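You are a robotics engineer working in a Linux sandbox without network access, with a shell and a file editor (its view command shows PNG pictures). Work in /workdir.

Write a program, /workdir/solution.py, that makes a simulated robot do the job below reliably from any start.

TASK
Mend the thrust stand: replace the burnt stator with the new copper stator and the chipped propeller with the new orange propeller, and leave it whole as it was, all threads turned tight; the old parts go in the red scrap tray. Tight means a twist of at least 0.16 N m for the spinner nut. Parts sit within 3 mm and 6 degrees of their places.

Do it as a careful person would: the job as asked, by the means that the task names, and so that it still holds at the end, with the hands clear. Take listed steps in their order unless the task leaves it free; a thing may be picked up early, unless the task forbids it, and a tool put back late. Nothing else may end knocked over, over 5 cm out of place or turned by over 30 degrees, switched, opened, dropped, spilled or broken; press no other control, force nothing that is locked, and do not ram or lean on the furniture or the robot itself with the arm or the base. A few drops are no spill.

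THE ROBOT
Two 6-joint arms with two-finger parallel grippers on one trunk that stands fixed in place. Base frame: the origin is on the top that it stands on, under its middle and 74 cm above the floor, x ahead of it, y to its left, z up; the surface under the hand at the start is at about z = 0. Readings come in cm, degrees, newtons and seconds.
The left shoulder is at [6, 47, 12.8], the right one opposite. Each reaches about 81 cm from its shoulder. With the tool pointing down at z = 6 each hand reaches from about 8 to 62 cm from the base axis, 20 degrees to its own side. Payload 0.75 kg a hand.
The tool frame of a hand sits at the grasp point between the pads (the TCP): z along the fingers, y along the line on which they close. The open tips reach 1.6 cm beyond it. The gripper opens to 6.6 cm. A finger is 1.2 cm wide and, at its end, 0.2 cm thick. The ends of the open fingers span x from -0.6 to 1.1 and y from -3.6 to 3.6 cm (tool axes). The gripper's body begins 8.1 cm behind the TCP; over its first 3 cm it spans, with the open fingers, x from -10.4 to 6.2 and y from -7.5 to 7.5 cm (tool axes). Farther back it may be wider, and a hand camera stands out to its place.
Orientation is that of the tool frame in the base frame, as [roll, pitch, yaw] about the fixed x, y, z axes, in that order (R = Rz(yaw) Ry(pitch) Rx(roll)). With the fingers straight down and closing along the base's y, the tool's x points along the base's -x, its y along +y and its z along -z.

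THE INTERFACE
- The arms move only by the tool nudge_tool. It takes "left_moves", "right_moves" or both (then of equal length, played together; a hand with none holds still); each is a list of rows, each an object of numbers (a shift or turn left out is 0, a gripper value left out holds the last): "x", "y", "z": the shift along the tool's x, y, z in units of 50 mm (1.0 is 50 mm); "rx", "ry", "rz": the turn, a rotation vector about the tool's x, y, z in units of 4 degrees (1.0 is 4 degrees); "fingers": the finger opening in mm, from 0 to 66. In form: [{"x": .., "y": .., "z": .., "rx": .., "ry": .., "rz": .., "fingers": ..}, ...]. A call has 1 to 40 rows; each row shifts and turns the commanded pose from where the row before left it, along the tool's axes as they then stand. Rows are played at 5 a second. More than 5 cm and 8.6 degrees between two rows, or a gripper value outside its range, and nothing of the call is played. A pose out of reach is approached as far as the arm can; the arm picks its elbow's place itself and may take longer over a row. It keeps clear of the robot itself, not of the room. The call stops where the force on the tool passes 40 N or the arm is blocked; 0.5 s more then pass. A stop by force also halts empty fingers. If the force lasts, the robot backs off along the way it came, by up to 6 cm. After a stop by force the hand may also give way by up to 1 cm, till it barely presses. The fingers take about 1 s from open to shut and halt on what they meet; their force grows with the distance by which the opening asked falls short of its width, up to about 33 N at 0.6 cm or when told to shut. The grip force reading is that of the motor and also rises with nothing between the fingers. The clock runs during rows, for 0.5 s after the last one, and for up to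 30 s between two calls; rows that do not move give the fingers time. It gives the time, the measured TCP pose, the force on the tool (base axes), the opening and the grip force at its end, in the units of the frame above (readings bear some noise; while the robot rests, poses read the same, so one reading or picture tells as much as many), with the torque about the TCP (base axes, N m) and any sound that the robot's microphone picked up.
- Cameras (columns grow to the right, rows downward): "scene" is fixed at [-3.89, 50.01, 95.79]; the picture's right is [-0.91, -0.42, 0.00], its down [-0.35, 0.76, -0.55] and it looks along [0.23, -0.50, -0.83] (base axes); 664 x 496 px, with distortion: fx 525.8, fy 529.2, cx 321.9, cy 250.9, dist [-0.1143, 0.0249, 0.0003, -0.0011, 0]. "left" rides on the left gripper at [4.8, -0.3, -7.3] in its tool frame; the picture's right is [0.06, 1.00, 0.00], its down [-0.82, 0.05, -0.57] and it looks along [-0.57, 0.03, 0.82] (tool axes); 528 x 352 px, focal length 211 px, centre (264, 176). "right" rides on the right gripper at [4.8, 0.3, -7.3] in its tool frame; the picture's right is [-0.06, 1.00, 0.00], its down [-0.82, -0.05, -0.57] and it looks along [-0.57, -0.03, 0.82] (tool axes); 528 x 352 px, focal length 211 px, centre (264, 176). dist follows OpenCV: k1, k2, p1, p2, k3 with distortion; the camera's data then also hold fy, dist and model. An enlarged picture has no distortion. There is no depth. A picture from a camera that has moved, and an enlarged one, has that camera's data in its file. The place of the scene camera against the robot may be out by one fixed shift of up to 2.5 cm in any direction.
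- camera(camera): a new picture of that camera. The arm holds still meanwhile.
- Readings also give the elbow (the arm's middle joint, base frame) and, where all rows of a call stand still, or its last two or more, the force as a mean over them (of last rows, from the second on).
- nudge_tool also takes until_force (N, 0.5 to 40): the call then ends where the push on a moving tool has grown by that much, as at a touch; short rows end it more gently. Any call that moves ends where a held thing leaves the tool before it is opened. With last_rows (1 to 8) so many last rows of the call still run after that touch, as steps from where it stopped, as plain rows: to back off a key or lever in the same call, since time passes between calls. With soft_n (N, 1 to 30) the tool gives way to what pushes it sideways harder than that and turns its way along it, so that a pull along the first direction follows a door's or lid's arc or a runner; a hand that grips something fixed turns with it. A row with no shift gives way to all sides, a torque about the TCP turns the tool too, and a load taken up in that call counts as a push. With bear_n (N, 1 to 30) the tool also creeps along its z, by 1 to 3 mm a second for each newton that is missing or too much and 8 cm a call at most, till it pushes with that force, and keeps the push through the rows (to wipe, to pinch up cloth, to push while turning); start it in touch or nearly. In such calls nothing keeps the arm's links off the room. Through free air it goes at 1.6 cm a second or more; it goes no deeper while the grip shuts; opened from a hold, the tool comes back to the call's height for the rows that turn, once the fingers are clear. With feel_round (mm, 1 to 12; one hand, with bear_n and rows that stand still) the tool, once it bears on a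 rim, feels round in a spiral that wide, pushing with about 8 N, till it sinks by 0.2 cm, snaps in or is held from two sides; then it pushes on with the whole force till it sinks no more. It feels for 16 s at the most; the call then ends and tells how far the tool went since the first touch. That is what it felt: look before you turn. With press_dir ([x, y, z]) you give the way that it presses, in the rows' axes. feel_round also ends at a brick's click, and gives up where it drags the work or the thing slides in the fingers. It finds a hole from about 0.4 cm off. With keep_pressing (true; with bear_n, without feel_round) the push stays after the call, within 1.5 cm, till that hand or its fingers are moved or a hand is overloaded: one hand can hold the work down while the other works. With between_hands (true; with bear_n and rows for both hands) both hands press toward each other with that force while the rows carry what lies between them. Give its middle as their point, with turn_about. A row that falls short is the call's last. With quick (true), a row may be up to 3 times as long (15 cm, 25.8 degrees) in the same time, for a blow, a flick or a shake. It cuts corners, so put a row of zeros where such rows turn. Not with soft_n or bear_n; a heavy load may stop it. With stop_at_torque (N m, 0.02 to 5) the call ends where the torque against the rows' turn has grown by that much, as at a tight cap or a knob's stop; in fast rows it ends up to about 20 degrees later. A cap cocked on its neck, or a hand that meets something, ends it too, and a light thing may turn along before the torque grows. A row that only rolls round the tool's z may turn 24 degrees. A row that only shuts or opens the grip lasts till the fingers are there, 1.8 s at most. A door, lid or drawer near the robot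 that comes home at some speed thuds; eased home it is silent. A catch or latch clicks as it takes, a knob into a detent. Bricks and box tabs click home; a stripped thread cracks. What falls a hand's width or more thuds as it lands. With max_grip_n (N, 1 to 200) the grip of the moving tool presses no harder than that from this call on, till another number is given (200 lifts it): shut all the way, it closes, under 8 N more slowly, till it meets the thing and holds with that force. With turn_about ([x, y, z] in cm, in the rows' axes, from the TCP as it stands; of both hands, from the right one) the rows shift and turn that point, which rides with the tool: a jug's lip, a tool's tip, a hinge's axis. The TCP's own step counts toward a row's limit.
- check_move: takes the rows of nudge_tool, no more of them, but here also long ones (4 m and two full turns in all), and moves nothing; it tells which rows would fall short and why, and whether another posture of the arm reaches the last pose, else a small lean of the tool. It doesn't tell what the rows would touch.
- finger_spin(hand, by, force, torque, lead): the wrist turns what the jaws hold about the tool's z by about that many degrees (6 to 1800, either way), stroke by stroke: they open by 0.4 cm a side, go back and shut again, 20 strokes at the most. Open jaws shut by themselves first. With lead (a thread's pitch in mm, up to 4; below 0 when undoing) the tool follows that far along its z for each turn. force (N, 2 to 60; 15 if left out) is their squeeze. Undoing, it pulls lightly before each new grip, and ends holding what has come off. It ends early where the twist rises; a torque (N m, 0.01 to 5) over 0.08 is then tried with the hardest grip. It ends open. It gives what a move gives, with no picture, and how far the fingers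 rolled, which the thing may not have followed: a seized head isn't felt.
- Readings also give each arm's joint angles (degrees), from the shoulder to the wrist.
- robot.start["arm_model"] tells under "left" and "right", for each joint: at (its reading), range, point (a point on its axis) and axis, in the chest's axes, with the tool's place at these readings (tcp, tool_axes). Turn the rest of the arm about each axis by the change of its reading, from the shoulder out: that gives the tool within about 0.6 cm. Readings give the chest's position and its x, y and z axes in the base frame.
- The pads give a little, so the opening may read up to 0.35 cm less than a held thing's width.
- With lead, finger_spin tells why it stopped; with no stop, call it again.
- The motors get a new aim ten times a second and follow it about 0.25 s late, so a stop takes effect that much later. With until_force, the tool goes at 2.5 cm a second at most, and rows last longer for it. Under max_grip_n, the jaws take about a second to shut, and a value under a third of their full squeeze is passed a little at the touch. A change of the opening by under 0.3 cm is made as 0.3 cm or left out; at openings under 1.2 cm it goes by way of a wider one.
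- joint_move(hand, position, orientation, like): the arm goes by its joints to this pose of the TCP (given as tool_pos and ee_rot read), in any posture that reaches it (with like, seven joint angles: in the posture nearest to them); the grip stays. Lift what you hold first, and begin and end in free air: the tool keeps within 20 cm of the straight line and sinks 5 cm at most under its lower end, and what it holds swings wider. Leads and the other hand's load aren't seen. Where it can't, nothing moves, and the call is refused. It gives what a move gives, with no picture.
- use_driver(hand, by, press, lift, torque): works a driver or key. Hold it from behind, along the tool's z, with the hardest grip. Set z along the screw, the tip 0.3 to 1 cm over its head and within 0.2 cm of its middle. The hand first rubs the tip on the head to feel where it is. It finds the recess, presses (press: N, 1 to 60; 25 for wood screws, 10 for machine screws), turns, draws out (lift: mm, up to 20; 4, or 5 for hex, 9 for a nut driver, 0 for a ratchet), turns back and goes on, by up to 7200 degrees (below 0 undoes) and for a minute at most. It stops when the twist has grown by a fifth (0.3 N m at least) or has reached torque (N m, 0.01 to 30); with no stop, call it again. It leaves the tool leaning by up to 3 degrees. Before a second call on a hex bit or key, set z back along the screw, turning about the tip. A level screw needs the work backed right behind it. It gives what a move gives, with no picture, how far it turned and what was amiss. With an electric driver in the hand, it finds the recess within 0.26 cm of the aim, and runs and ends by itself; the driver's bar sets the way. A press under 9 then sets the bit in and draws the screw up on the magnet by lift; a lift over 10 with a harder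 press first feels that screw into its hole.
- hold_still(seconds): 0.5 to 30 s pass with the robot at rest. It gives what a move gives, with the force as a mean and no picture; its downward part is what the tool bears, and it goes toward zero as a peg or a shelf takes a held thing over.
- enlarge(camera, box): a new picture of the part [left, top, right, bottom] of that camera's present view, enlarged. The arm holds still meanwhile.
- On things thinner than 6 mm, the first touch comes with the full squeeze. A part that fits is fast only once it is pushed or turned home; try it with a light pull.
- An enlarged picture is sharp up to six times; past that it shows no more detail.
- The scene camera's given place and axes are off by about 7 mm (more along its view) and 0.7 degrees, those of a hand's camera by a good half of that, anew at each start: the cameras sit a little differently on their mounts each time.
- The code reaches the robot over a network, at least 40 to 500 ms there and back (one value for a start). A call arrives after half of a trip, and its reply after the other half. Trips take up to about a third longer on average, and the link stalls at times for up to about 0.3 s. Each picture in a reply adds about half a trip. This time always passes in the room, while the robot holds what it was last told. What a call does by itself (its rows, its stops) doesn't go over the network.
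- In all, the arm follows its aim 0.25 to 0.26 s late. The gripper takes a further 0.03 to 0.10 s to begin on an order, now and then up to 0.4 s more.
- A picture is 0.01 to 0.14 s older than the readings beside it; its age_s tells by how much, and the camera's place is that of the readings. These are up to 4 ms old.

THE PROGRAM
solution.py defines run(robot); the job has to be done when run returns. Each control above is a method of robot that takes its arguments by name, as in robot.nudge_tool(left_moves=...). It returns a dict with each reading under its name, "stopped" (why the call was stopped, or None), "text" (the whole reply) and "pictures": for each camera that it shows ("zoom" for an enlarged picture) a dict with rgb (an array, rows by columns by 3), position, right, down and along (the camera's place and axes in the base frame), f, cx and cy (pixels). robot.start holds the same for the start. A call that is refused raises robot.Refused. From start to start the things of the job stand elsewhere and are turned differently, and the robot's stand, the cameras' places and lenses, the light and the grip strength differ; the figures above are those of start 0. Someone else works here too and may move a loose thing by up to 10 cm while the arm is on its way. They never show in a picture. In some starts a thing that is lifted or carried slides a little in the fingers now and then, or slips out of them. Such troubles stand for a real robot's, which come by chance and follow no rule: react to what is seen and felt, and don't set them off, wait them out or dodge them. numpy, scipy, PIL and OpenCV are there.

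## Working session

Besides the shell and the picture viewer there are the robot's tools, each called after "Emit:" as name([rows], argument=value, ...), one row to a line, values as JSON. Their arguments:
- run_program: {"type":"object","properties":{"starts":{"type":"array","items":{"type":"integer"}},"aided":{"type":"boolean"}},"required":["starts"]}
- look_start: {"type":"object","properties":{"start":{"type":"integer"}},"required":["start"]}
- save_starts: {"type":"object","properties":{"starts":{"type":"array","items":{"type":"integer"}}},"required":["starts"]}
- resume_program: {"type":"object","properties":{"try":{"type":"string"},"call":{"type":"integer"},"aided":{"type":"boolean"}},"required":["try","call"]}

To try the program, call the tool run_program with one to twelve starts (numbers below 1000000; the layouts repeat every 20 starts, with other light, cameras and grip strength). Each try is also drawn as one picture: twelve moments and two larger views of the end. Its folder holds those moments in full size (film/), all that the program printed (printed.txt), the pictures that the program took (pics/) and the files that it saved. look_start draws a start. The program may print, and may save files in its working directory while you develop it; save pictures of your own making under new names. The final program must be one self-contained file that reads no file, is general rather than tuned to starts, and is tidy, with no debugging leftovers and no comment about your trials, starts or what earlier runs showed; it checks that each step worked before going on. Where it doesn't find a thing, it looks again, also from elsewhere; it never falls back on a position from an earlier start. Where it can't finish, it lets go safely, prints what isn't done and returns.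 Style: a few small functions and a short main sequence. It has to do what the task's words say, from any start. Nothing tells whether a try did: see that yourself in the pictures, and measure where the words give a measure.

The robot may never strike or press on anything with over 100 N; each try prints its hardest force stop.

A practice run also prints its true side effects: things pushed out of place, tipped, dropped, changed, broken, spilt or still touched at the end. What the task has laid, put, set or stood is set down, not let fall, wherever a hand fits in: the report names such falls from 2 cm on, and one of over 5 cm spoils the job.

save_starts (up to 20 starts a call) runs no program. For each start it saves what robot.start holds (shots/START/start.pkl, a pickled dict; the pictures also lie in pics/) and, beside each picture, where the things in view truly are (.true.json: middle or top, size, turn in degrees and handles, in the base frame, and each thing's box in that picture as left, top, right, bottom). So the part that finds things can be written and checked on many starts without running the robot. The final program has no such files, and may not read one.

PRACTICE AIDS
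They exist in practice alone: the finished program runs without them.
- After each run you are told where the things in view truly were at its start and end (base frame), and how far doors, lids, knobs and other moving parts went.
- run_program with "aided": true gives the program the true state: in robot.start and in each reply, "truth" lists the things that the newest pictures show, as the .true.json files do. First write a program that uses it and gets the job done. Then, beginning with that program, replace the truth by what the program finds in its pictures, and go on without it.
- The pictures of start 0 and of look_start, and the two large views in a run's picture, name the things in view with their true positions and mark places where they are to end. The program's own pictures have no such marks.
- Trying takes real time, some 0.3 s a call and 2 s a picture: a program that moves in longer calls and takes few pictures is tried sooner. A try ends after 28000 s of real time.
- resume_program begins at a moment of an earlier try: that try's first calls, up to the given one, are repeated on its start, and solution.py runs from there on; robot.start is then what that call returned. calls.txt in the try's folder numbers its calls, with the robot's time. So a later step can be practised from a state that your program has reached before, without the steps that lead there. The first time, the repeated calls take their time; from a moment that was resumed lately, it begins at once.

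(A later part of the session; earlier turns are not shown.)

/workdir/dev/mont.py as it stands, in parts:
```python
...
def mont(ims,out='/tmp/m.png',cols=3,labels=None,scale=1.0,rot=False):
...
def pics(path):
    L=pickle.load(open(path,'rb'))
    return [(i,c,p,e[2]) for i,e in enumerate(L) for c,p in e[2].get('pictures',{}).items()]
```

View /tmp/m.png

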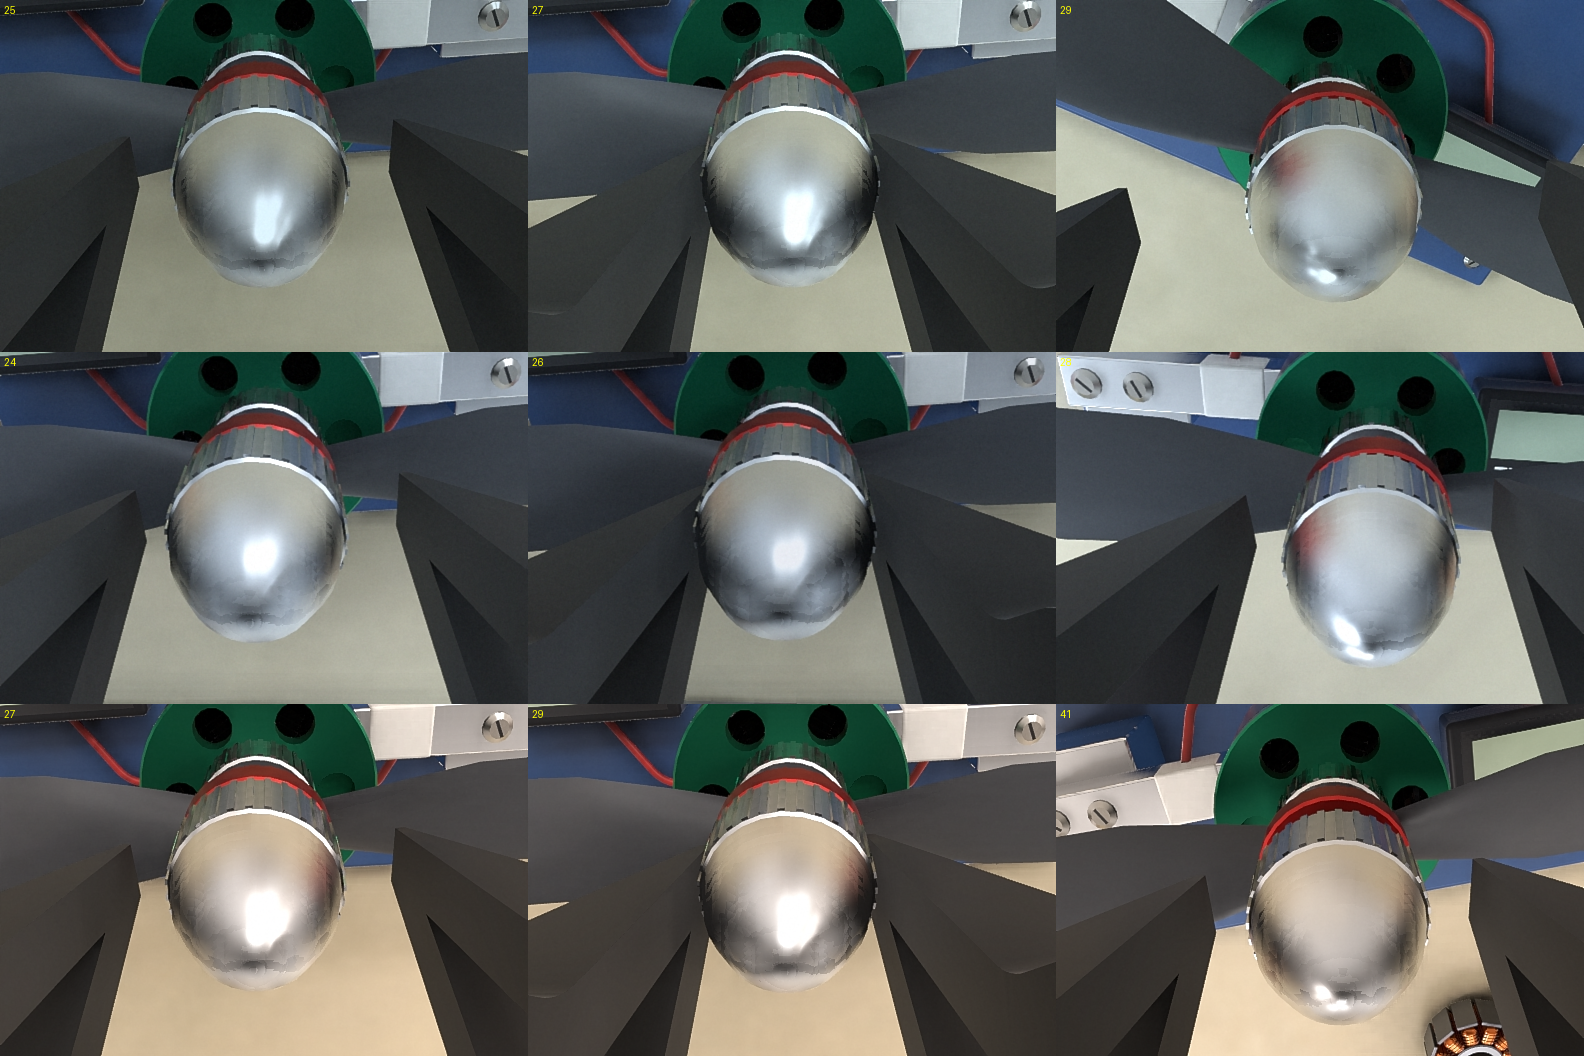

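```bash
cd /workdir && ls && cat src/core.py
```

```text
dev
pics
runs
shots
solution.py
src
start0
import cv2
import numpy as np
from numpy.linalg import inv, norm
from scipy.optimize import least_squares

PLATE = np.array([6.6, 10.6, 0.7])
TIP = np.array([0.25, 0.0, 1.65])
PLAY = np.array([0.15, 0.9, 0.45, 0.2, 0.25, 0.25])
LOW = np.array([-170, -60, 28, -120, 15, -168])
HIGH = np.array([170, 66, 165, 120, 122, 168])


class Failed(Exception):
    """A step could not be done."""


def frame(shift=(0, 0, 0), turn=(0, 0, 0)):
    T = np.eye(4)
    T[:3, :3], T[:3, 3] = cv2.Rodrigues(np.radians(np.array(turn, float)))[0], shift
    return T


def turn_of(R):
    return np.degrees(cv2.Rodrigues(np.ascontiguousarray(R[:3, :3]))[0].ravel())


def carry(T, points):
    return np.asarray(points, float) @ T[:3, :3].T + T[:3, 3]


def unit(v):
    return v / (norm(v, axis=-1, keepdims=True) + 1e-9)


def tool_at(tips, yaw, lean=0.0):
    return frame(tips, (0, 0, yaw)) @ frame(turn=(0, 180 - lean, 0)) @ frame(-TIP)


def raised(T, dz):
    return frame((0, 0, dz)) @ T


def camera_pose(pic):
    T = np.eye(4)
    u, _, vt = np.linalg.svd(np.array([pic["right"], pic["down"], pic["along"]]).T)
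    T[:3, :3], T[:3, 3] = u @ vt, pic["position"]
    return T


def ratio(rgb, a, b):
    return np.log((rgb[..., a] + 8) / (rgb[..., b] + 8))


def plate_edge(inner, outer):
    return (ratio(inner, 2, 0) > 0.45) & (ratio(outer, 2, 0) < 0.15) & (outer[..., 0] > inner[..., 0] + 25) & (ratio(outer, 0, 1) < 0.3)


def finger_edge(inner, outer):
    return (inner.max(-1) < 90) & (outer.max(-1) > inner.max(-1) + 35)


class View:
    def __init__(self, pic, q, pose):
        self.rgb, self.q, self.pose = pic["rgb"].astype(np.float32), q, pose
        self.f, self.centre = pic["f"], np.array([pic["cx"], pic["cy"]]) - 0.5

    def project(self, points, pose=None):
        d = carry(inv(self.pose if pose is None else pose), points)
        return self.centre + self.f * d[..., :2] / np.maximum(d[..., 2:], 1e-3)

    def sample(self, uv):
        uv = uv.astype(np.float32)
        return cv2.remap(self.rgb, uv[..., 0], uv[..., 1], cv2.INTER_LINEAR, borderValue=(np.nan,) * 3)

    def edges(self, points, tangents, reach, test, pose=None):
        uv = self.project(points, pose)
        t = unit(self.project(points + 0.01 * tangents, pose) - uv)
        normal = np.stack([-t[:, 1], t[:, 0]], 1)
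        s = np.arange(-reach - 3, reach + 3.01, 0.5)
        line = self.sample(uv[:, None] + normal[:, None] * s[:, None])
        inner, outer = line[:, :-12], line[:, 12:]
        slope = np.nan_to_num(((line[:, 7:-5] - line[:, 5:-7]) * unit(outer - inner)).sum(-1))
        score = slope * test(inner, outer)
        i, k = np.arange(len(uv)), np.clip(score.argmax(1), 1, score.shape[1] - 2)
        a, b, c = slope[i, k - 1], slope[i, k], slope[i, k + 1]
        ok = (score[i, k] > 8) & (b >= a) & (b >= c)
        found = uv + normal * (s[k + 6] + 0.25 * (a - c) / np.minimum(a - 2 * b + c, -1e-6))[:, None]
        return points[ok], found[ok], normal[ok]

    def misfit(self, edges, pose):
        points, found, normal = edges
        return ((self.project(points, pose) - found) * normal).sum(1)

    def refine(self, pose, outline, test, reaches, spread):
        x = np.zeros(6)
        moved = lambda x: pose @ frame(x[:3], x[3:])
        for reach in reaches:
            edges = self.edges(*outline(moved(x)), reach, test, moved(x))
            x = least_squares(lambda x: np.r_[self.misfit(edges, moved(x)), 0.5 * x / spread], x, loss="cauchy", f_scale=reach / 4).x
        return moved(x), edges


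def segment(a, b, n):
    a, b = np.array(a, float), np.array(b, float)
    return np.linspace(a, b, n + 2)[1:-1], np.tile(b - a, (n, 1))


def joined(parts):
    return [np.vstack(p) for p in zip(*parts)]


def plate_outline(stand, eye):
    corners = PLATE * [(1, 1, 1), (-1, 1, 1), (-1, -1, 1), (1, -1, 1), (1, 1, 1)] + stand
    sides = []
    for a, b in zip(corners, corners[1:]):
        drop = [0, 0, PLATE[2] * (np.cross(b - a, eye - a)[2] < 0)]
        sides.append(segment(a - drop, b - drop, 50))
    return joined(sides)


def finger_outline(gap):
    parts = []
    for s in (-1, 1):
        p = np.array([(1.09, 0.84, 0.18), (0.79, 0.18, 1.68), (0.79, 0, 1.68), (-0.19, 0, 1.65), (-1.11, 0.25, -0.85)])
        p = (p + [0, gap / 2, 0]) * [1, s, 1]
        parts += [segment(*(p[i], p[i + 1])[::s], 12) for i in (0, 2, 3)]
    return joined(parts)


class Arm:
    def __init__(self, robot, side):
        self.robot, self.side = robot, side
        model, chest, used = robot.start["arm_model"][side], np.array(robot.start["chest position"]), [0, 1, 3, 4, 5, 6]
        self.zero, self.points = np.array(model["at"])[used], np.array(model["point"])[used] + chest
        self.axes = unit(np.array(model["axis"])[used])
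        self.home = frame(np.array(model["tcp"]) + chest)
        u, _, vt = np.linalg.svd(np.array(model["tool_axes"]).T)
        self.home[:3, :3] = u @ vt
        self.q = self.zero
        self.read(robot.start)
        self.mount = inv(self.forward(self.q)[0]) @ camera_pose(robot.start["pictures"][side])
        self.lens = self.mount
        self.error, self.plate_views = np.zeros(15), []
        self.sag, self.way = np.array([0, -0.5, 0.3, 0, -0.6, 0]), np.zeros(6)
        self.aim = self.q + self.sag

    def forward(self, q):
        T, axes, points = np.eye(4), [], []
        for axis, point, angle in zip(self.axes, self.points, q - self.zero):
            axes.append(T[:3, :3] @ axis)
            points.append(carry(T, point))
            joint = frame(turn=axis * angle)
            joint[:3, 3] = point - joint[:3, :3] @ point
            T = T @ joint
        T = T @ self.home
        return T, np.vstack([np.radians(np.cross(axes, T[:3, 3] - points)).T, np.transpose(axes)])

    def inverse(self, T, q):
        q = q.copy()
        for _ in range(40):
            now, J = self.forward(q)
            miss = np.r_[T[:3, 3] - now[:3, 3], turn_of(T @ inv(now))]
            if abs(miss).max() < 1e-3:
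                return (q + 180) % 360 - 180
            step = np.linalg.solve(J.T @ J + 1e-5 * np.eye(6), J.T @ miss)
            q += step / max(1, abs(step[:5]).max() / 15)
        return None

    def read(self, reply):
        self.reply, side = reply, self.side
        roll, pitch, yaw = reply[side + "_ee_rot"]
        T = frame(reply[side + "_tool_pos"], (0, 0, yaw)) @ frame(turn=(0, pitch, 0)) @ frame(turn=(roll, 0, 0))
        joints = np.delete(reply[side + "_joint angles"], 2)
        q = self.inverse(T, joints)
        self.q, self.gap = joints if q is None else q, reply[side + "_finger_gap"]

    def camera_at(self, q, error=None):
        e = self.error if error is None else error
        return frame(e[6:9]) @ self.forward(q + e[:6])[0] @ self.lens @ frame(e[9:12], e[12:])

    def pose(self, q=None):
        return self.camera_at(self.q if q is None else q) @ inv(self.lens)

    def joints_for(self, T, near=None):
        e = self.error
        T = frame(-e[6:9]) @ T @ self.lens @ inv(self.lens @ frame(e[9:12], e[12:]))
        q = self.inverse(T, self.q if near is None else near)
        return None if q is None else q - e[:6]

    def reaches(self, T):
        q = self.joints_for(T)
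        return q is not None and (q > LOW).all() and (q < HIGH).all()

    def line_to(self, T, step):
        start, end = self.pose(), self.joints_for(T)
        if end is None:
            raise Failed("the %s hand cannot reach its goal" % self.side)
        n = int(max(norm(T[:3, 3] - start[:3, 3]) / step, abs(end - self.q).max() / 5, norm(turn_of(T @ inv(start))) / 5)) + 1
        path = []
        for s in np.arange(1, n + 1) / n:
            q = self.q + s * (end - self.q)
            between = self.pose(q)
            between[:3, 3] = start[:3, 3] + s * (T[:3, 3] - start[:3, 3])
            exact = self.joints_for(between, q)
            path.append(q if exact is None else np.clip(exact, LOW - 4, HIGH + 2))
        return path

    def nudge(self, rows, **options):
        self.read(self.robot.nudge_tool(**{self.side + "_moves": rows}, **options))
        if self.reply["stopped"]:
            self.aim, self.way = self.q + self.sag, np.zeros(6)
        return not self.reply["stopped"]

    def follow(self, path, free=True, **options):
        rows, last = [], self.q
        for q in path:
            self.way = np.where(abs(q - last) > 0.03, np.sign(q - last), self.way)
            aim = q + self.sag + PLAY * self.way
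            step = inv(self.forward(self.aim)[0]) @ self.forward(aim)[0]
            rows.append(dict(zip(("x", "y", "z", "rx", "ry", "rz"), np.r_[step[:3, 3] / 5, turn_of(step) / 4].tolist())))
            self.aim, last = aim, q
        done = all(self.nudge(rows[i:i + 40], **options) for i in range(0, len(rows), 40))
        if done and free:
            self.sag = self.sag + np.clip(path[-1] - self.q, -1, 1)
        return done

    def move(self, T, step=2.0, **options):
        return self.follow(self.line_to(T, step), **options)

    def settle(self, T, within=0.1, tries=8):
        for _ in range(tries):
            miss = self.pose()[:3, 3] - T[:3, 3]
            if norm(miss * [1, 1, 0.7]) < within:
                return True
            self.move(T, 1.0)
        return False

    def fingers(self, gap, **options):
        self.nudge([{"fingers": float(np.clip(10 * gap, 0, 66))}, {}, {}], **options)

    def look(self, box=None):
        reply = self.robot.camera(camera=self.side) if box is None else self.robot.enlarge(camera=self.side, box=box)
        pic = reply["pictures"][self.side if box is None else "zoom"]
        q = self.inverse(camera_pose(pic) @ inv(self.mount), self.q)
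        return View(pic, q, self.camera_at(q))

    def find_fingers(self):
        view = self.look([159, 80, 369, 220])
        self.lens, edges = view.refine(self.mount, lambda _: finger_outline(self.gap), finger_edge, (45, 25, 10, 5, 3), np.repeat([0.5, 0.15], 3))
        return len(edges[0]), np.median(abs(view.misfit(edges, self.lens)))

    def calibrate(self, stand, reaches=(12, 6, 3, 2)):
        view = self.look()
        pose, edges = view.refine(view.pose, lambda T: plate_outline(stand, T[:3, 3]), plate_edge, reaches, np.repeat([1.0, 3.0], 3))
        self.plate_views.append((view, edges))
        spread = np.repeat([3, 2, 3, 2, 0.1, 0.3], [1, 2, 3, 3, 3, 3])
        misfit = lambda e: np.concatenate([v.misfit(m, self.camera_at(v.q, e)) for v, m in self.plate_views] + [e / spread])
        self.error = least_squares(misfit, self.error, loss="soft_l1", f_scale=1.0, x_scale=spread, max_nfev=20).x
        d = inv(view.pose) @ pose
        d2 = inv(self.camera_at(view.q)) @ pose
        print("cal", len(edges[0]), "%.2f" % np.median(abs(view.misfit(edges, pose))), d[:3, 3], turn_of(d), "|", d2[:3, 3], turn_of(d2))
```

```bash
cd /workdir && cat dev/build.sh dev/wrap.py dev/exp1.py dev/mont.py; ls runs; nproc; free -g
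```

```text
#!/bin/bash
cd /workdir; cat "$@" dev/wrap.py > solution.py


# ---- dev wrapper ----
import pickle as _pickle, time as _time, traceback as _tb, sys as _sys, zlib as _zlib
np.set_printoptions(suppress=True, linewidth=220, precision=2, floatmode='fixed', sign=' ')
class _Log:
    def __init__(s, robot, past=()):
        s._r = robot; s.Refused = robot.Refused; s.past = list(past); s.start = past[0][2] if past else robot.start
        s.log = [('start', {}, s.start)]; s.truth = {}; s.note(s.start)
    def note(s, r):
        for t in r.get('truth') or []:
            if 'centre' in t: s.truth[t['name']] = t
    def __getattr__(s, name):
        def call(**k):
            r = s.past[len(s.log)][2] if len(s.log) < len(s.past) else getattr(s._r, name)(**k)
            s.log.append((name, k, r)); s.note(r)
            if r.get('stopped'): print('   [call %d %s stopped: %s]' % (len(s.log) - 1, name, r['stopped']))
            if 'sound' in r: print('   [call %d sound: %s]' % (len(s.log) - 1, r['sound']))
            return r
        return call
_run = run
def run(robot):
    past = ()
    if globals().get('RESUME'): past = _pickle.load(open('/workdir/runs/%s/log.pkl' % RESUME[0], 'rb'))[:RESUME[1] + 1]
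    L = _Log(robot, past); globals()['LOG'] = L
    try: _run(L)
    except Exception: _tb.print_exc(file=_sys.stdout)
    finally: _pickle.dump(L.log, open('log.pkl', 'wb'))

def tr(robot,name):
    t=robot.truth[name]; return '%s %s yaw %s tilt %s'%(name,t['centre'],t['yaw'],t['tilt'])
def zoom_on(arm,P,half):
    v=View(dict(rgb=np.zeros((2,2,3)),f=211.2,cx=264,cy=176),None,arm.camera_at(arm.q)); uv=v.project(np.array(P,float)); h=half*211.2/carry(inv(v.pose),P)[2]
    h=min(h,170); uv=np.clip(uv,[1.5*h,h],[528-1.5*h,352-h])
    return arm.look([int(uv[0]-1.5*h),int(uv[1]-h),int(uv[0]+1.5*h),int(uv[1]+h)])
def tips(arm): return carry(arm.pose(),TIP)
def prepare(robot):
    S=np.array(robot.truth['spinner nut']['centre'][:2]+[0.])
    L,R=Arm(robot,'left'),Arm(robot,'right')
    L.move(tool_at([25,40,25],0))
    R.move(tool_at(S+[-2,-6,24],0)); R.fingers(4.4); print('fingers',R.find_fingers(),(inv(R.mount)@R.lens)[:3,3]); R.fingers(6.6)
    R.calibrate(S,(30,20,12,6,3,2))
    for dp,yaw,lean in(((-3,0,22),0,-10),((-4,-10,22),70,0),((-10,-3,20),20,20),((0,-5,22),-50,0),((0,-2,21),90,0),((-2,0,20),0,0)):
        T=tool_at(S+dp,yaw,lean)
        if R.reaches(T): R.move(T); R.calibrate(S)
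        else: print('no reach',dp)
    print('err',R.error)
    return S,L,R
def run(robot):
    S,L,R=prepare(robot)
    T=tool_at(S+[.0,0,13.5],0)@frame((TIP[0]-0.1,0,0))
    R.move(raised(T,4.5)); print(R.settle(raised(T,4.5)),tips(R)-S); R.fingers(4.5)
    R.move(T,1.0); print(tips(R)-S,len(robot.log)); print(R.settle(T),tips(R)-S,len(robot.log))
    zoom_on(R,S+[0,0,14],3)
    R.fingers(0); print(R.gap,R.reply['right_grip_force'],tips(R)-S); zoom_on(R,S+[0,0,14],3)
    for i in range(6):
        r=robot.finger_spin(hand='right',by=-360,force=30,lead=-1.25); R.read(r)
        print([l for l in r['text'].split('\n') if not l.startswith(('left','chest'))]); zoom_on(R,S+[0,0,14],3); print(len(robot.log),tr(robot,'spinner nut'),tr(robot,'chipped propeller'),tips(R)-S)
        if 'off' in r['text']: break
import sys,pickle,numpy as np
from PIL import Image, ImageDraw
def mont(ims,out='/tmp/m.png',cols=3,labels=None,scale=1.0,rot=False):
    ims=[Image.fromarray(np.ascontiguousarray(i[::-1,::-1] if rot else i)) if isinstance(i,np.ndarray) else i for i in ims]
    w,h=int(max(i.width for i in ims)*scale),int(max(i.height for i in ims)*scale)
    M=Image.new('RGB',(w*min(cols,len(ims)),h*((len(ims)+cols-1)//cols)))
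    for n,i in enumerate(ims):
        i=i.resize((int(i.width*scale),int(i.height*scale)),Image.LANCZOS) if scale!=1 else i.copy()
        if labels: ImageDraw.Draw(i).text((4,4),str(labels[n]),fill=(255,255,0))
        M.paste(i,((n%cols)*w,(n//cols)*h))
    M.save(out)
def pics(path):
    L=pickle.load(open(path,'rb'))
    return [(i,c,p,e[2]) for i,e in enumerate(L) for c,p in e[2].get('pictures',{}).items()]
002_start0
003_start0
004_start0
004_start10
004_start5
005_start0
005_start10
005_start14
005_start16
005_start5
005_start7
006_start17
006_start19
006_start2
006_start8
007_start0
007_start10
007_start5
2
               total        used        free      shared  buff/cache   available
Mem:               3           0           3           0           0           3
Swap:              0           0           0
```

View /workdir/start0/pics/000_scene.png

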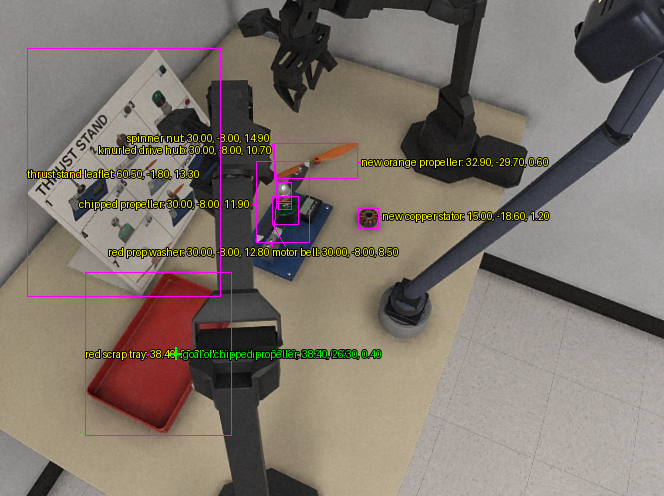

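```bash
cd /workdir && ls runs/007_start0 runs/007_start0/pics; cat runs/007_start0/calls.txt | cut -c1-160; cat runs/007_start0/printed.txt | cut -c1-900
```

```text
runs/007_start0:
calls.txt
film
film.png
log.pkl
pics
printed.txt
solution.py

runs/007_start0/pics:
000_left.json
000_left.png
000_right.json
000_right.png
000_scene.json
000_scene.png
005_zoom.json
005_zoom.png
007_right.json
007_right.png
010_right.json
010_right.png
012_right.json
012_right.png
015_right.json
015_right.png
017_right.json
017_right.png
020_right.json
020_right.png
023_right.json
023_right.png
031_zoom.json
031_zoom.png
033_zoom.json
033_zoom.png
036_zoom.json
036_zoom.png
039_zoom.json
039_zoom.png
042_zoom.json
042_zoom.png
045_zoom.json
045_zoom.png
048_zoom.json
048_zoom.png
051_zoom.json
051_zoom.png
1 4.0 s nudge_tool
2 5.7 s nudge_tool
3 7.5 s nudge_tool
4 7.7 s enlarge
5 9.7 s nudge_tool
6 10.0 s camera
7 11.9 s nudge_tool
8 12.2 s camera
9 16.3 s nudge_tool
10 16.6 s camera
11 20.9 s nudge_tool
12 21.2 s camera
13 25.3 s nudge_tool
14 25.6 s camera
15 32.5 s nudge_tool
16 32.8 s camera
17 37.8 s nudge_tool
18 38.1 s camera
19 39.6 s nudge_tool
20 40.7 s nudge_tool
21 42.5 s nudge_tool
22 44.3 s nudge_tool
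23 45.3 s nudge_tool
24 46.3 s nudge_tool
25 46.6 s enlarge
26 48.5 s nudge_tool
27 48.8 s enlarge
28 132.1 s finger_spin
29 132.3 s enlarge
30 179.9 s finger_spin
31 180.1 s enlarge
32 256.1 s finger_spin
33 256.3 s enlarge
34 347.3 s finger_spin
35 347.6 s enlarge
36 391.0 s finger_spin
37 391.3 s enlarge
38 423.5 s finger_spin
39 423.8 s enlarge
fingers (72, np.float64(0.18099858781920186)) [-0.17 -0.15 -0.59]
cal 137 0.15 [ 0.53 -1.19 -0.47] [-3.02  1.76  0.12] | [-0.04 -0.06 -0.02] [-0.11  0.06  0.03]
cal 138 0.15 [-0.05  0.04  0.10] [-0.11  0.16  0.28] | [ 0.14 -0.16 -0.04] [-0.30 -0.26  0.01]
cal 164 0.10 [ 0.19 -0.05 -0.13] [-0.01 -0.46 -0.34] | [ 0.16 -0.03 -0.04] [-0.08 -0.24 -0.15]
cal 155 0.05 [-0.25 -0.21  0.02] [ 0.24  0.13 -0.15] | [ 0.16 -0.11  0.00] [-0.17 -0.24 -0.17]
cal 97 0.06 [ 0.11  0.08 -0.08] [ 0.02 -0.21 -0.07] | [ 0.13  0.00 -0.10] [-0.08 -0.22 -0.09]
cal 125 0.13 [-0.11  0.33  0.03] [ 0.51  0.09  0.09] | [-0.13  0.34  0.05] [ 0.54  0.17  0.15]
cal 122 0.16 [-0.07 -0.23 -0.02] [-0.43  0.15  0.13] | [-0.04 -0.22 -0.02] [-0.40  0.10  0.09]
err [ 0.27 -0.19  0.82 -1.16 -3.48 -0.69 -1.18 -0.03  0.04  0.14  0.04 -0.20 -0.07 -0.11 -0.19]
True [-0.10 -0.05 17.91]
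[-0.06  0.04 13.59] 23
True [-0.17 -0.06 13.51] 25
2.69 32.9 [-0.09 -0.10 13.82]
['time_s: 132.1', 'right_tool_pos: [30.16, -8.94, 16.51]', 'right_ee_rot: [179.6, 1.3, 28.5]', 'right_force: [-0.5, -2.5, -1.6]', 'right_mean force: [-0.98, -1.88, -0.75]', 'right_moment: [0.13, -0.05, 0.03]', 'right_finger_gap: 6.54', 'right_grip_force: 0.1', 'right_joint angles: [57.4, 19.5, 0.0, 75.6, 0.3, 86.2, -151.1]', 'right_elbow: [14.42, -33.8, 39.11]', 'fingers rolled: -213.0', 'strokes: 6']
30 spinner nut [30.0, -8.0, 14.9] yaw 110.0 tilt 0 chipped propeller [30.0, -8.0, 11.9] yaw -90.0 tilt 0 [-0.02 -0.26 14.83]
   [call 30 finger_spin stopped: the arm has no room for the strokes]
['time_s: 179.9', 'right_tool_pos: [30.36, -8.82, 16.64]', 'right_ee_rot: [179.9, 2.0, 27.8]', 'right_force: [-0.4, -0.7, 3.9]', 'right_moment: [-0.04, 0.14, -0.05]', 'right_finger_gap: 2.45', 'right_grip_force: 33.3', 'right_joint angles: [57.1, 20.3, 0.0, 74.0, 0.8, 87.4, -150.8]', 'right_elbow: [14.7, -33.59, 38.89]', 'fingers rolled: -213.0', 'strokes: 5', 'stopped: the arm has no room for the strokes']
32 spinner nut [30.0, -8.0, 15.0] yaw -40.0 tilt 0 chipped propeller [30.0, -8.0, 11.9] yaw -90.0 tilt 0 [ 0.17 -0.15 14.95]
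['time_s: 256.1', 'right_tool_pos: [30.37, -8.85, 15.92]', 'right_ee_rot: [-179.8, 1.7, 52.3]', 'right_force: [-0.9, -0.6, -1.1]', 'right_mean force: [-1.34, -1.67, -0.88]', 'right_moment: [0.13, -0.02, 0.03]', 'right_finger_gap: 6.54', 'right_grip_force: 0.0', 'right_joint angles: [57.3, 20.3, 0.0, 75.4, 0.3, 85.9, -175.1]', 'right_elbow: [14.59, -33.5, 38.91]', 'fingers rolled: -252.0', 'strokes: 4']
34 spinner nut [30.0, -8.0, 15.1] yaw -151.0 tilt 0 chipped propeller [30.0, -8.0, 11.9] yaw -90.0 tilt 0 [ 0.14 -0.05 14.24]
['time_s: 347.3', 'right_tool_pos: [30.19, -8.99, 14.71]', 'right_ee_rot: [179.4, -2.4, -133.5]', 'right_force: [-2.5, -2.2, -0.7]', 'right_mean force: [-1.44, -2.56, -1.36]', 'right_moment: [0.19, -0.06, 0.01]', 'right_finger_gap: 6.54', 'right_grip_force: 0.0', 'right_joint angles: [57.1, 20.6, 0.0, 77.3, 1.1, 84.4, 10.4]', 'right_elbow: [14.79, -33.5, 38.8]', 'fingers rolled: -360.0', 'strokes: 6']
36 spinner nut [30.0, -8.0, 15.2] yaw -155.0 tilt 0 chipped propeller [30.0, -8.0, 11.9] yaw -90.0 tilt 0 [-0.65 -0.54 13.00]
['time_s: 391.0', 'right_tool_pos: [30.34, -8.78, 14.83]', 'right_ee_rot: [177.6, 1.5, -26.2]', 'right_force: [-1.4, -3.5, -0.8]', 'right_mean force: [-1.64, -2.81, -1.55]', 'right_moment: [0.21, -0.04, 0.0]', 'right_finger_gap: 5.98', 'right_grip_force: 0.0', 'right_joint angles: [57.0, 21.3, 0.0, 75.9, 1.1, 85.3, -96.9]', 'right_elbow: [15.01, -33.21, 38.59]', 'fingers rolled: -360.0', 'strokes: 4']
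38 spinner nut [30.0, -8.0, 15.3] yaw -158.0 tilt 0 chipped propeller [30.0, -8.0, 11.9] yaw -90.0 tilt 0 [ 0.03 -0.42 13.12]
['time_s: 423.5', 'right_tool_pos: [30.28, -8.73, 14.92]', 'right_ee_rot: [177.5, 1.5, -27.9]', 'right_force: [-1.1, -3.1, -2.3]', 'right_mean force: [-2.05, -3.07, -1.53]', 'right_moment: [0.15, -0.08, -0.02]', 'right_finger_gap: 4.2', 'right_grip_force: 0.1', 'right_joint angles: [57.0, 21.3, 0.0, 75.8, 1.2, 85.5, -95.3]', 'right_elbow: [15.01, -33.21, 38.59]', 'fingers rolled: -360.0', 'strokes: 3']
40 spinner nut [30.0, -8.0, 15.5] yaw -159.0 tilt 0 chipped propeller [30.0, -8.0, 11.9] yaw -90.0 tilt 0 [-0.04 -0.38 13.21]
```

```bash
cd /workdir && python3 -c "
import sys; sys.path.insert(0,'dev')
from mont import *
P=pics('runs/007_start0/log.pkl')
sel=[p for p in P if p[0] in (20,22,25,27,29,39) or p[0] in (16,18)]
print([(p[0],p[1]) for p in P])
mont([p[2]['rgb'] for p in sel],labels=[p[0] for p in sel],cols=3)
L=pickle.load(open('runs/007_start0/log.pkl','rb'))
import json
for t in L[0][2]['truth']: print(t)
print(L[26][2]['text'])
"
```

```text
[(0, 'scene'), (0, 'right'), (0, 'left'), (4, 'zoom'), (6, 'right'), (8, 'right'), (10, 'right'), (12, 'right'), (14, 'right'), (16, 'right'), (18, 'right'), (25, 'zoom'), (27, 'zoom'), (29, 'zoom'), (31, 'zoom'), (33, 'zoom'), (35, 'zoom'), (37, 'zoom'), (39, 'zoom')]
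{'name': 'new copper stator', 'centre': [15.0, -18.6, 1.2], 'size': [4.2, 4.2, 2.4], 'yaw': 33.0, 'tilt': 0, 'foot_top_z': [0.0, 2.4]}
{'name': 'motor bell', 'centre': [30.0, -8.0, 8.5], 'size': [5.2, 5.2, 3.3], 'yaw': -90.0, 'tilt': 0, 'foot_top_z': [6.8, 10.1]}
{'name': 'knurled drive hub', 'centre': [30.0, -8.0, 10.7], 'size': [2.4, 2.4, 1.2], 'yaw': -90.0, 'tilt': 0, 'foot_top_z': [10.1, 11.3]}
{'name': 'new orange propeller', 'centre': [32.9, -29.7, 0.6], 'size': [22.8, 2.3, 1.1], 'yaw': -126.0, 'tilt': 0, 'foot_top_z': [0.0, 1.1]}
{'name': 'red prop washer', 'centre': [30.0, -8.0, 12.8], 'size': [2.8, 2.8, 0.7], 'yaw': -90.0, 'tilt': 0, 'foot_top_z': [12.4, 13.1]}
{'name': 'spinner nut', 'centre': [30.0, -8.0, 14.9], 'size': [2.8, 2.8, 3.4], 'yaw': -90.0, 'tilt': 0, 'foot_top_z': [13.2, 16.6]}
{'name': 'burnt stator', 'centre': [30.0, -8.0, 7.8], 'size': [4.2, 4.2, 2.4], 'yaw': -90.0, 'tilt': 0, 'foot_top_z': [6.6, 9.0]}
{'name': 'chipped propeller', 'centre': [30.0, -8.0, 11.9], 'size': [22.8, 2.3, 1.1], 'yaw': -90.0, 'tilt': 0, 'foot_top_z': [11.3, 12.4]}
{'name': 'red scrap tray', 'top': [38.4, 26.3, 0.4], 'size': [27.2, 16.2], 'yaw': -89.0}
{'name': 'red scrap tray', 'centre': [38.4, 26.3, 1.5], 'size': [28.0, 17.0, 3.0], 'yaw': -89.0, 'tilt': 0, 'foot_top_z': [0.0, 3.0]}
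{'name': 'thrust stand leaflet', 'centre': [60.5, -1.8, 13.3], 'size': [42.0, 19.3, 26.5], 'yaw': -87.0, 'tilt': 0, 'foot_top_z': [0.0, 26.5]}
time_s: 48.5
left_tool_pos: [24.88, 40.52, 26.85]
left_ee_rot: [-179.3, 0.7, -179.8]
left_force: [1.7, -0.6, 0.7]
left_mean force: [1.07, -0.42, 0.33]
left_moment: [-0.01, 0.0, 0.03]
left_finger_gap: 6.61
left_grip_force: 0.0
left_joint angles: [18.5, -30.1, 0.0, 110.4, 0.4, 99.0, 18.7]
left_elbow: [-3.4, 50.1, 41.7]
right_tool_pos: [30.75, -8.82, 15.53]
right_ee_rot: [-178.4, -2.2, 178.8]
right_force: [1.6, 1.8, -2.9]
right_mean force: [1.26, 1.34, -2.06]
right_moment: [0.13, 0.12, 0.04]
right_finger_gap: 2.69
right_grip_force: 32.9
right_joint angles: [56.6, 21.5, 0.0, 74.3, 1.1, 86.7, 57.6]
right_elbow: [15.09, -33.21, 38.5]
right joints allow a turn about the tool's z of: [110.0, -230.0]
chest position: [0.0, 0.0, 12.8]
chest axes: [[1.0, 0.0, -0.0001], [0.0, 1.0, 0.0], [0.0001, 0.0, 1.0]]
```

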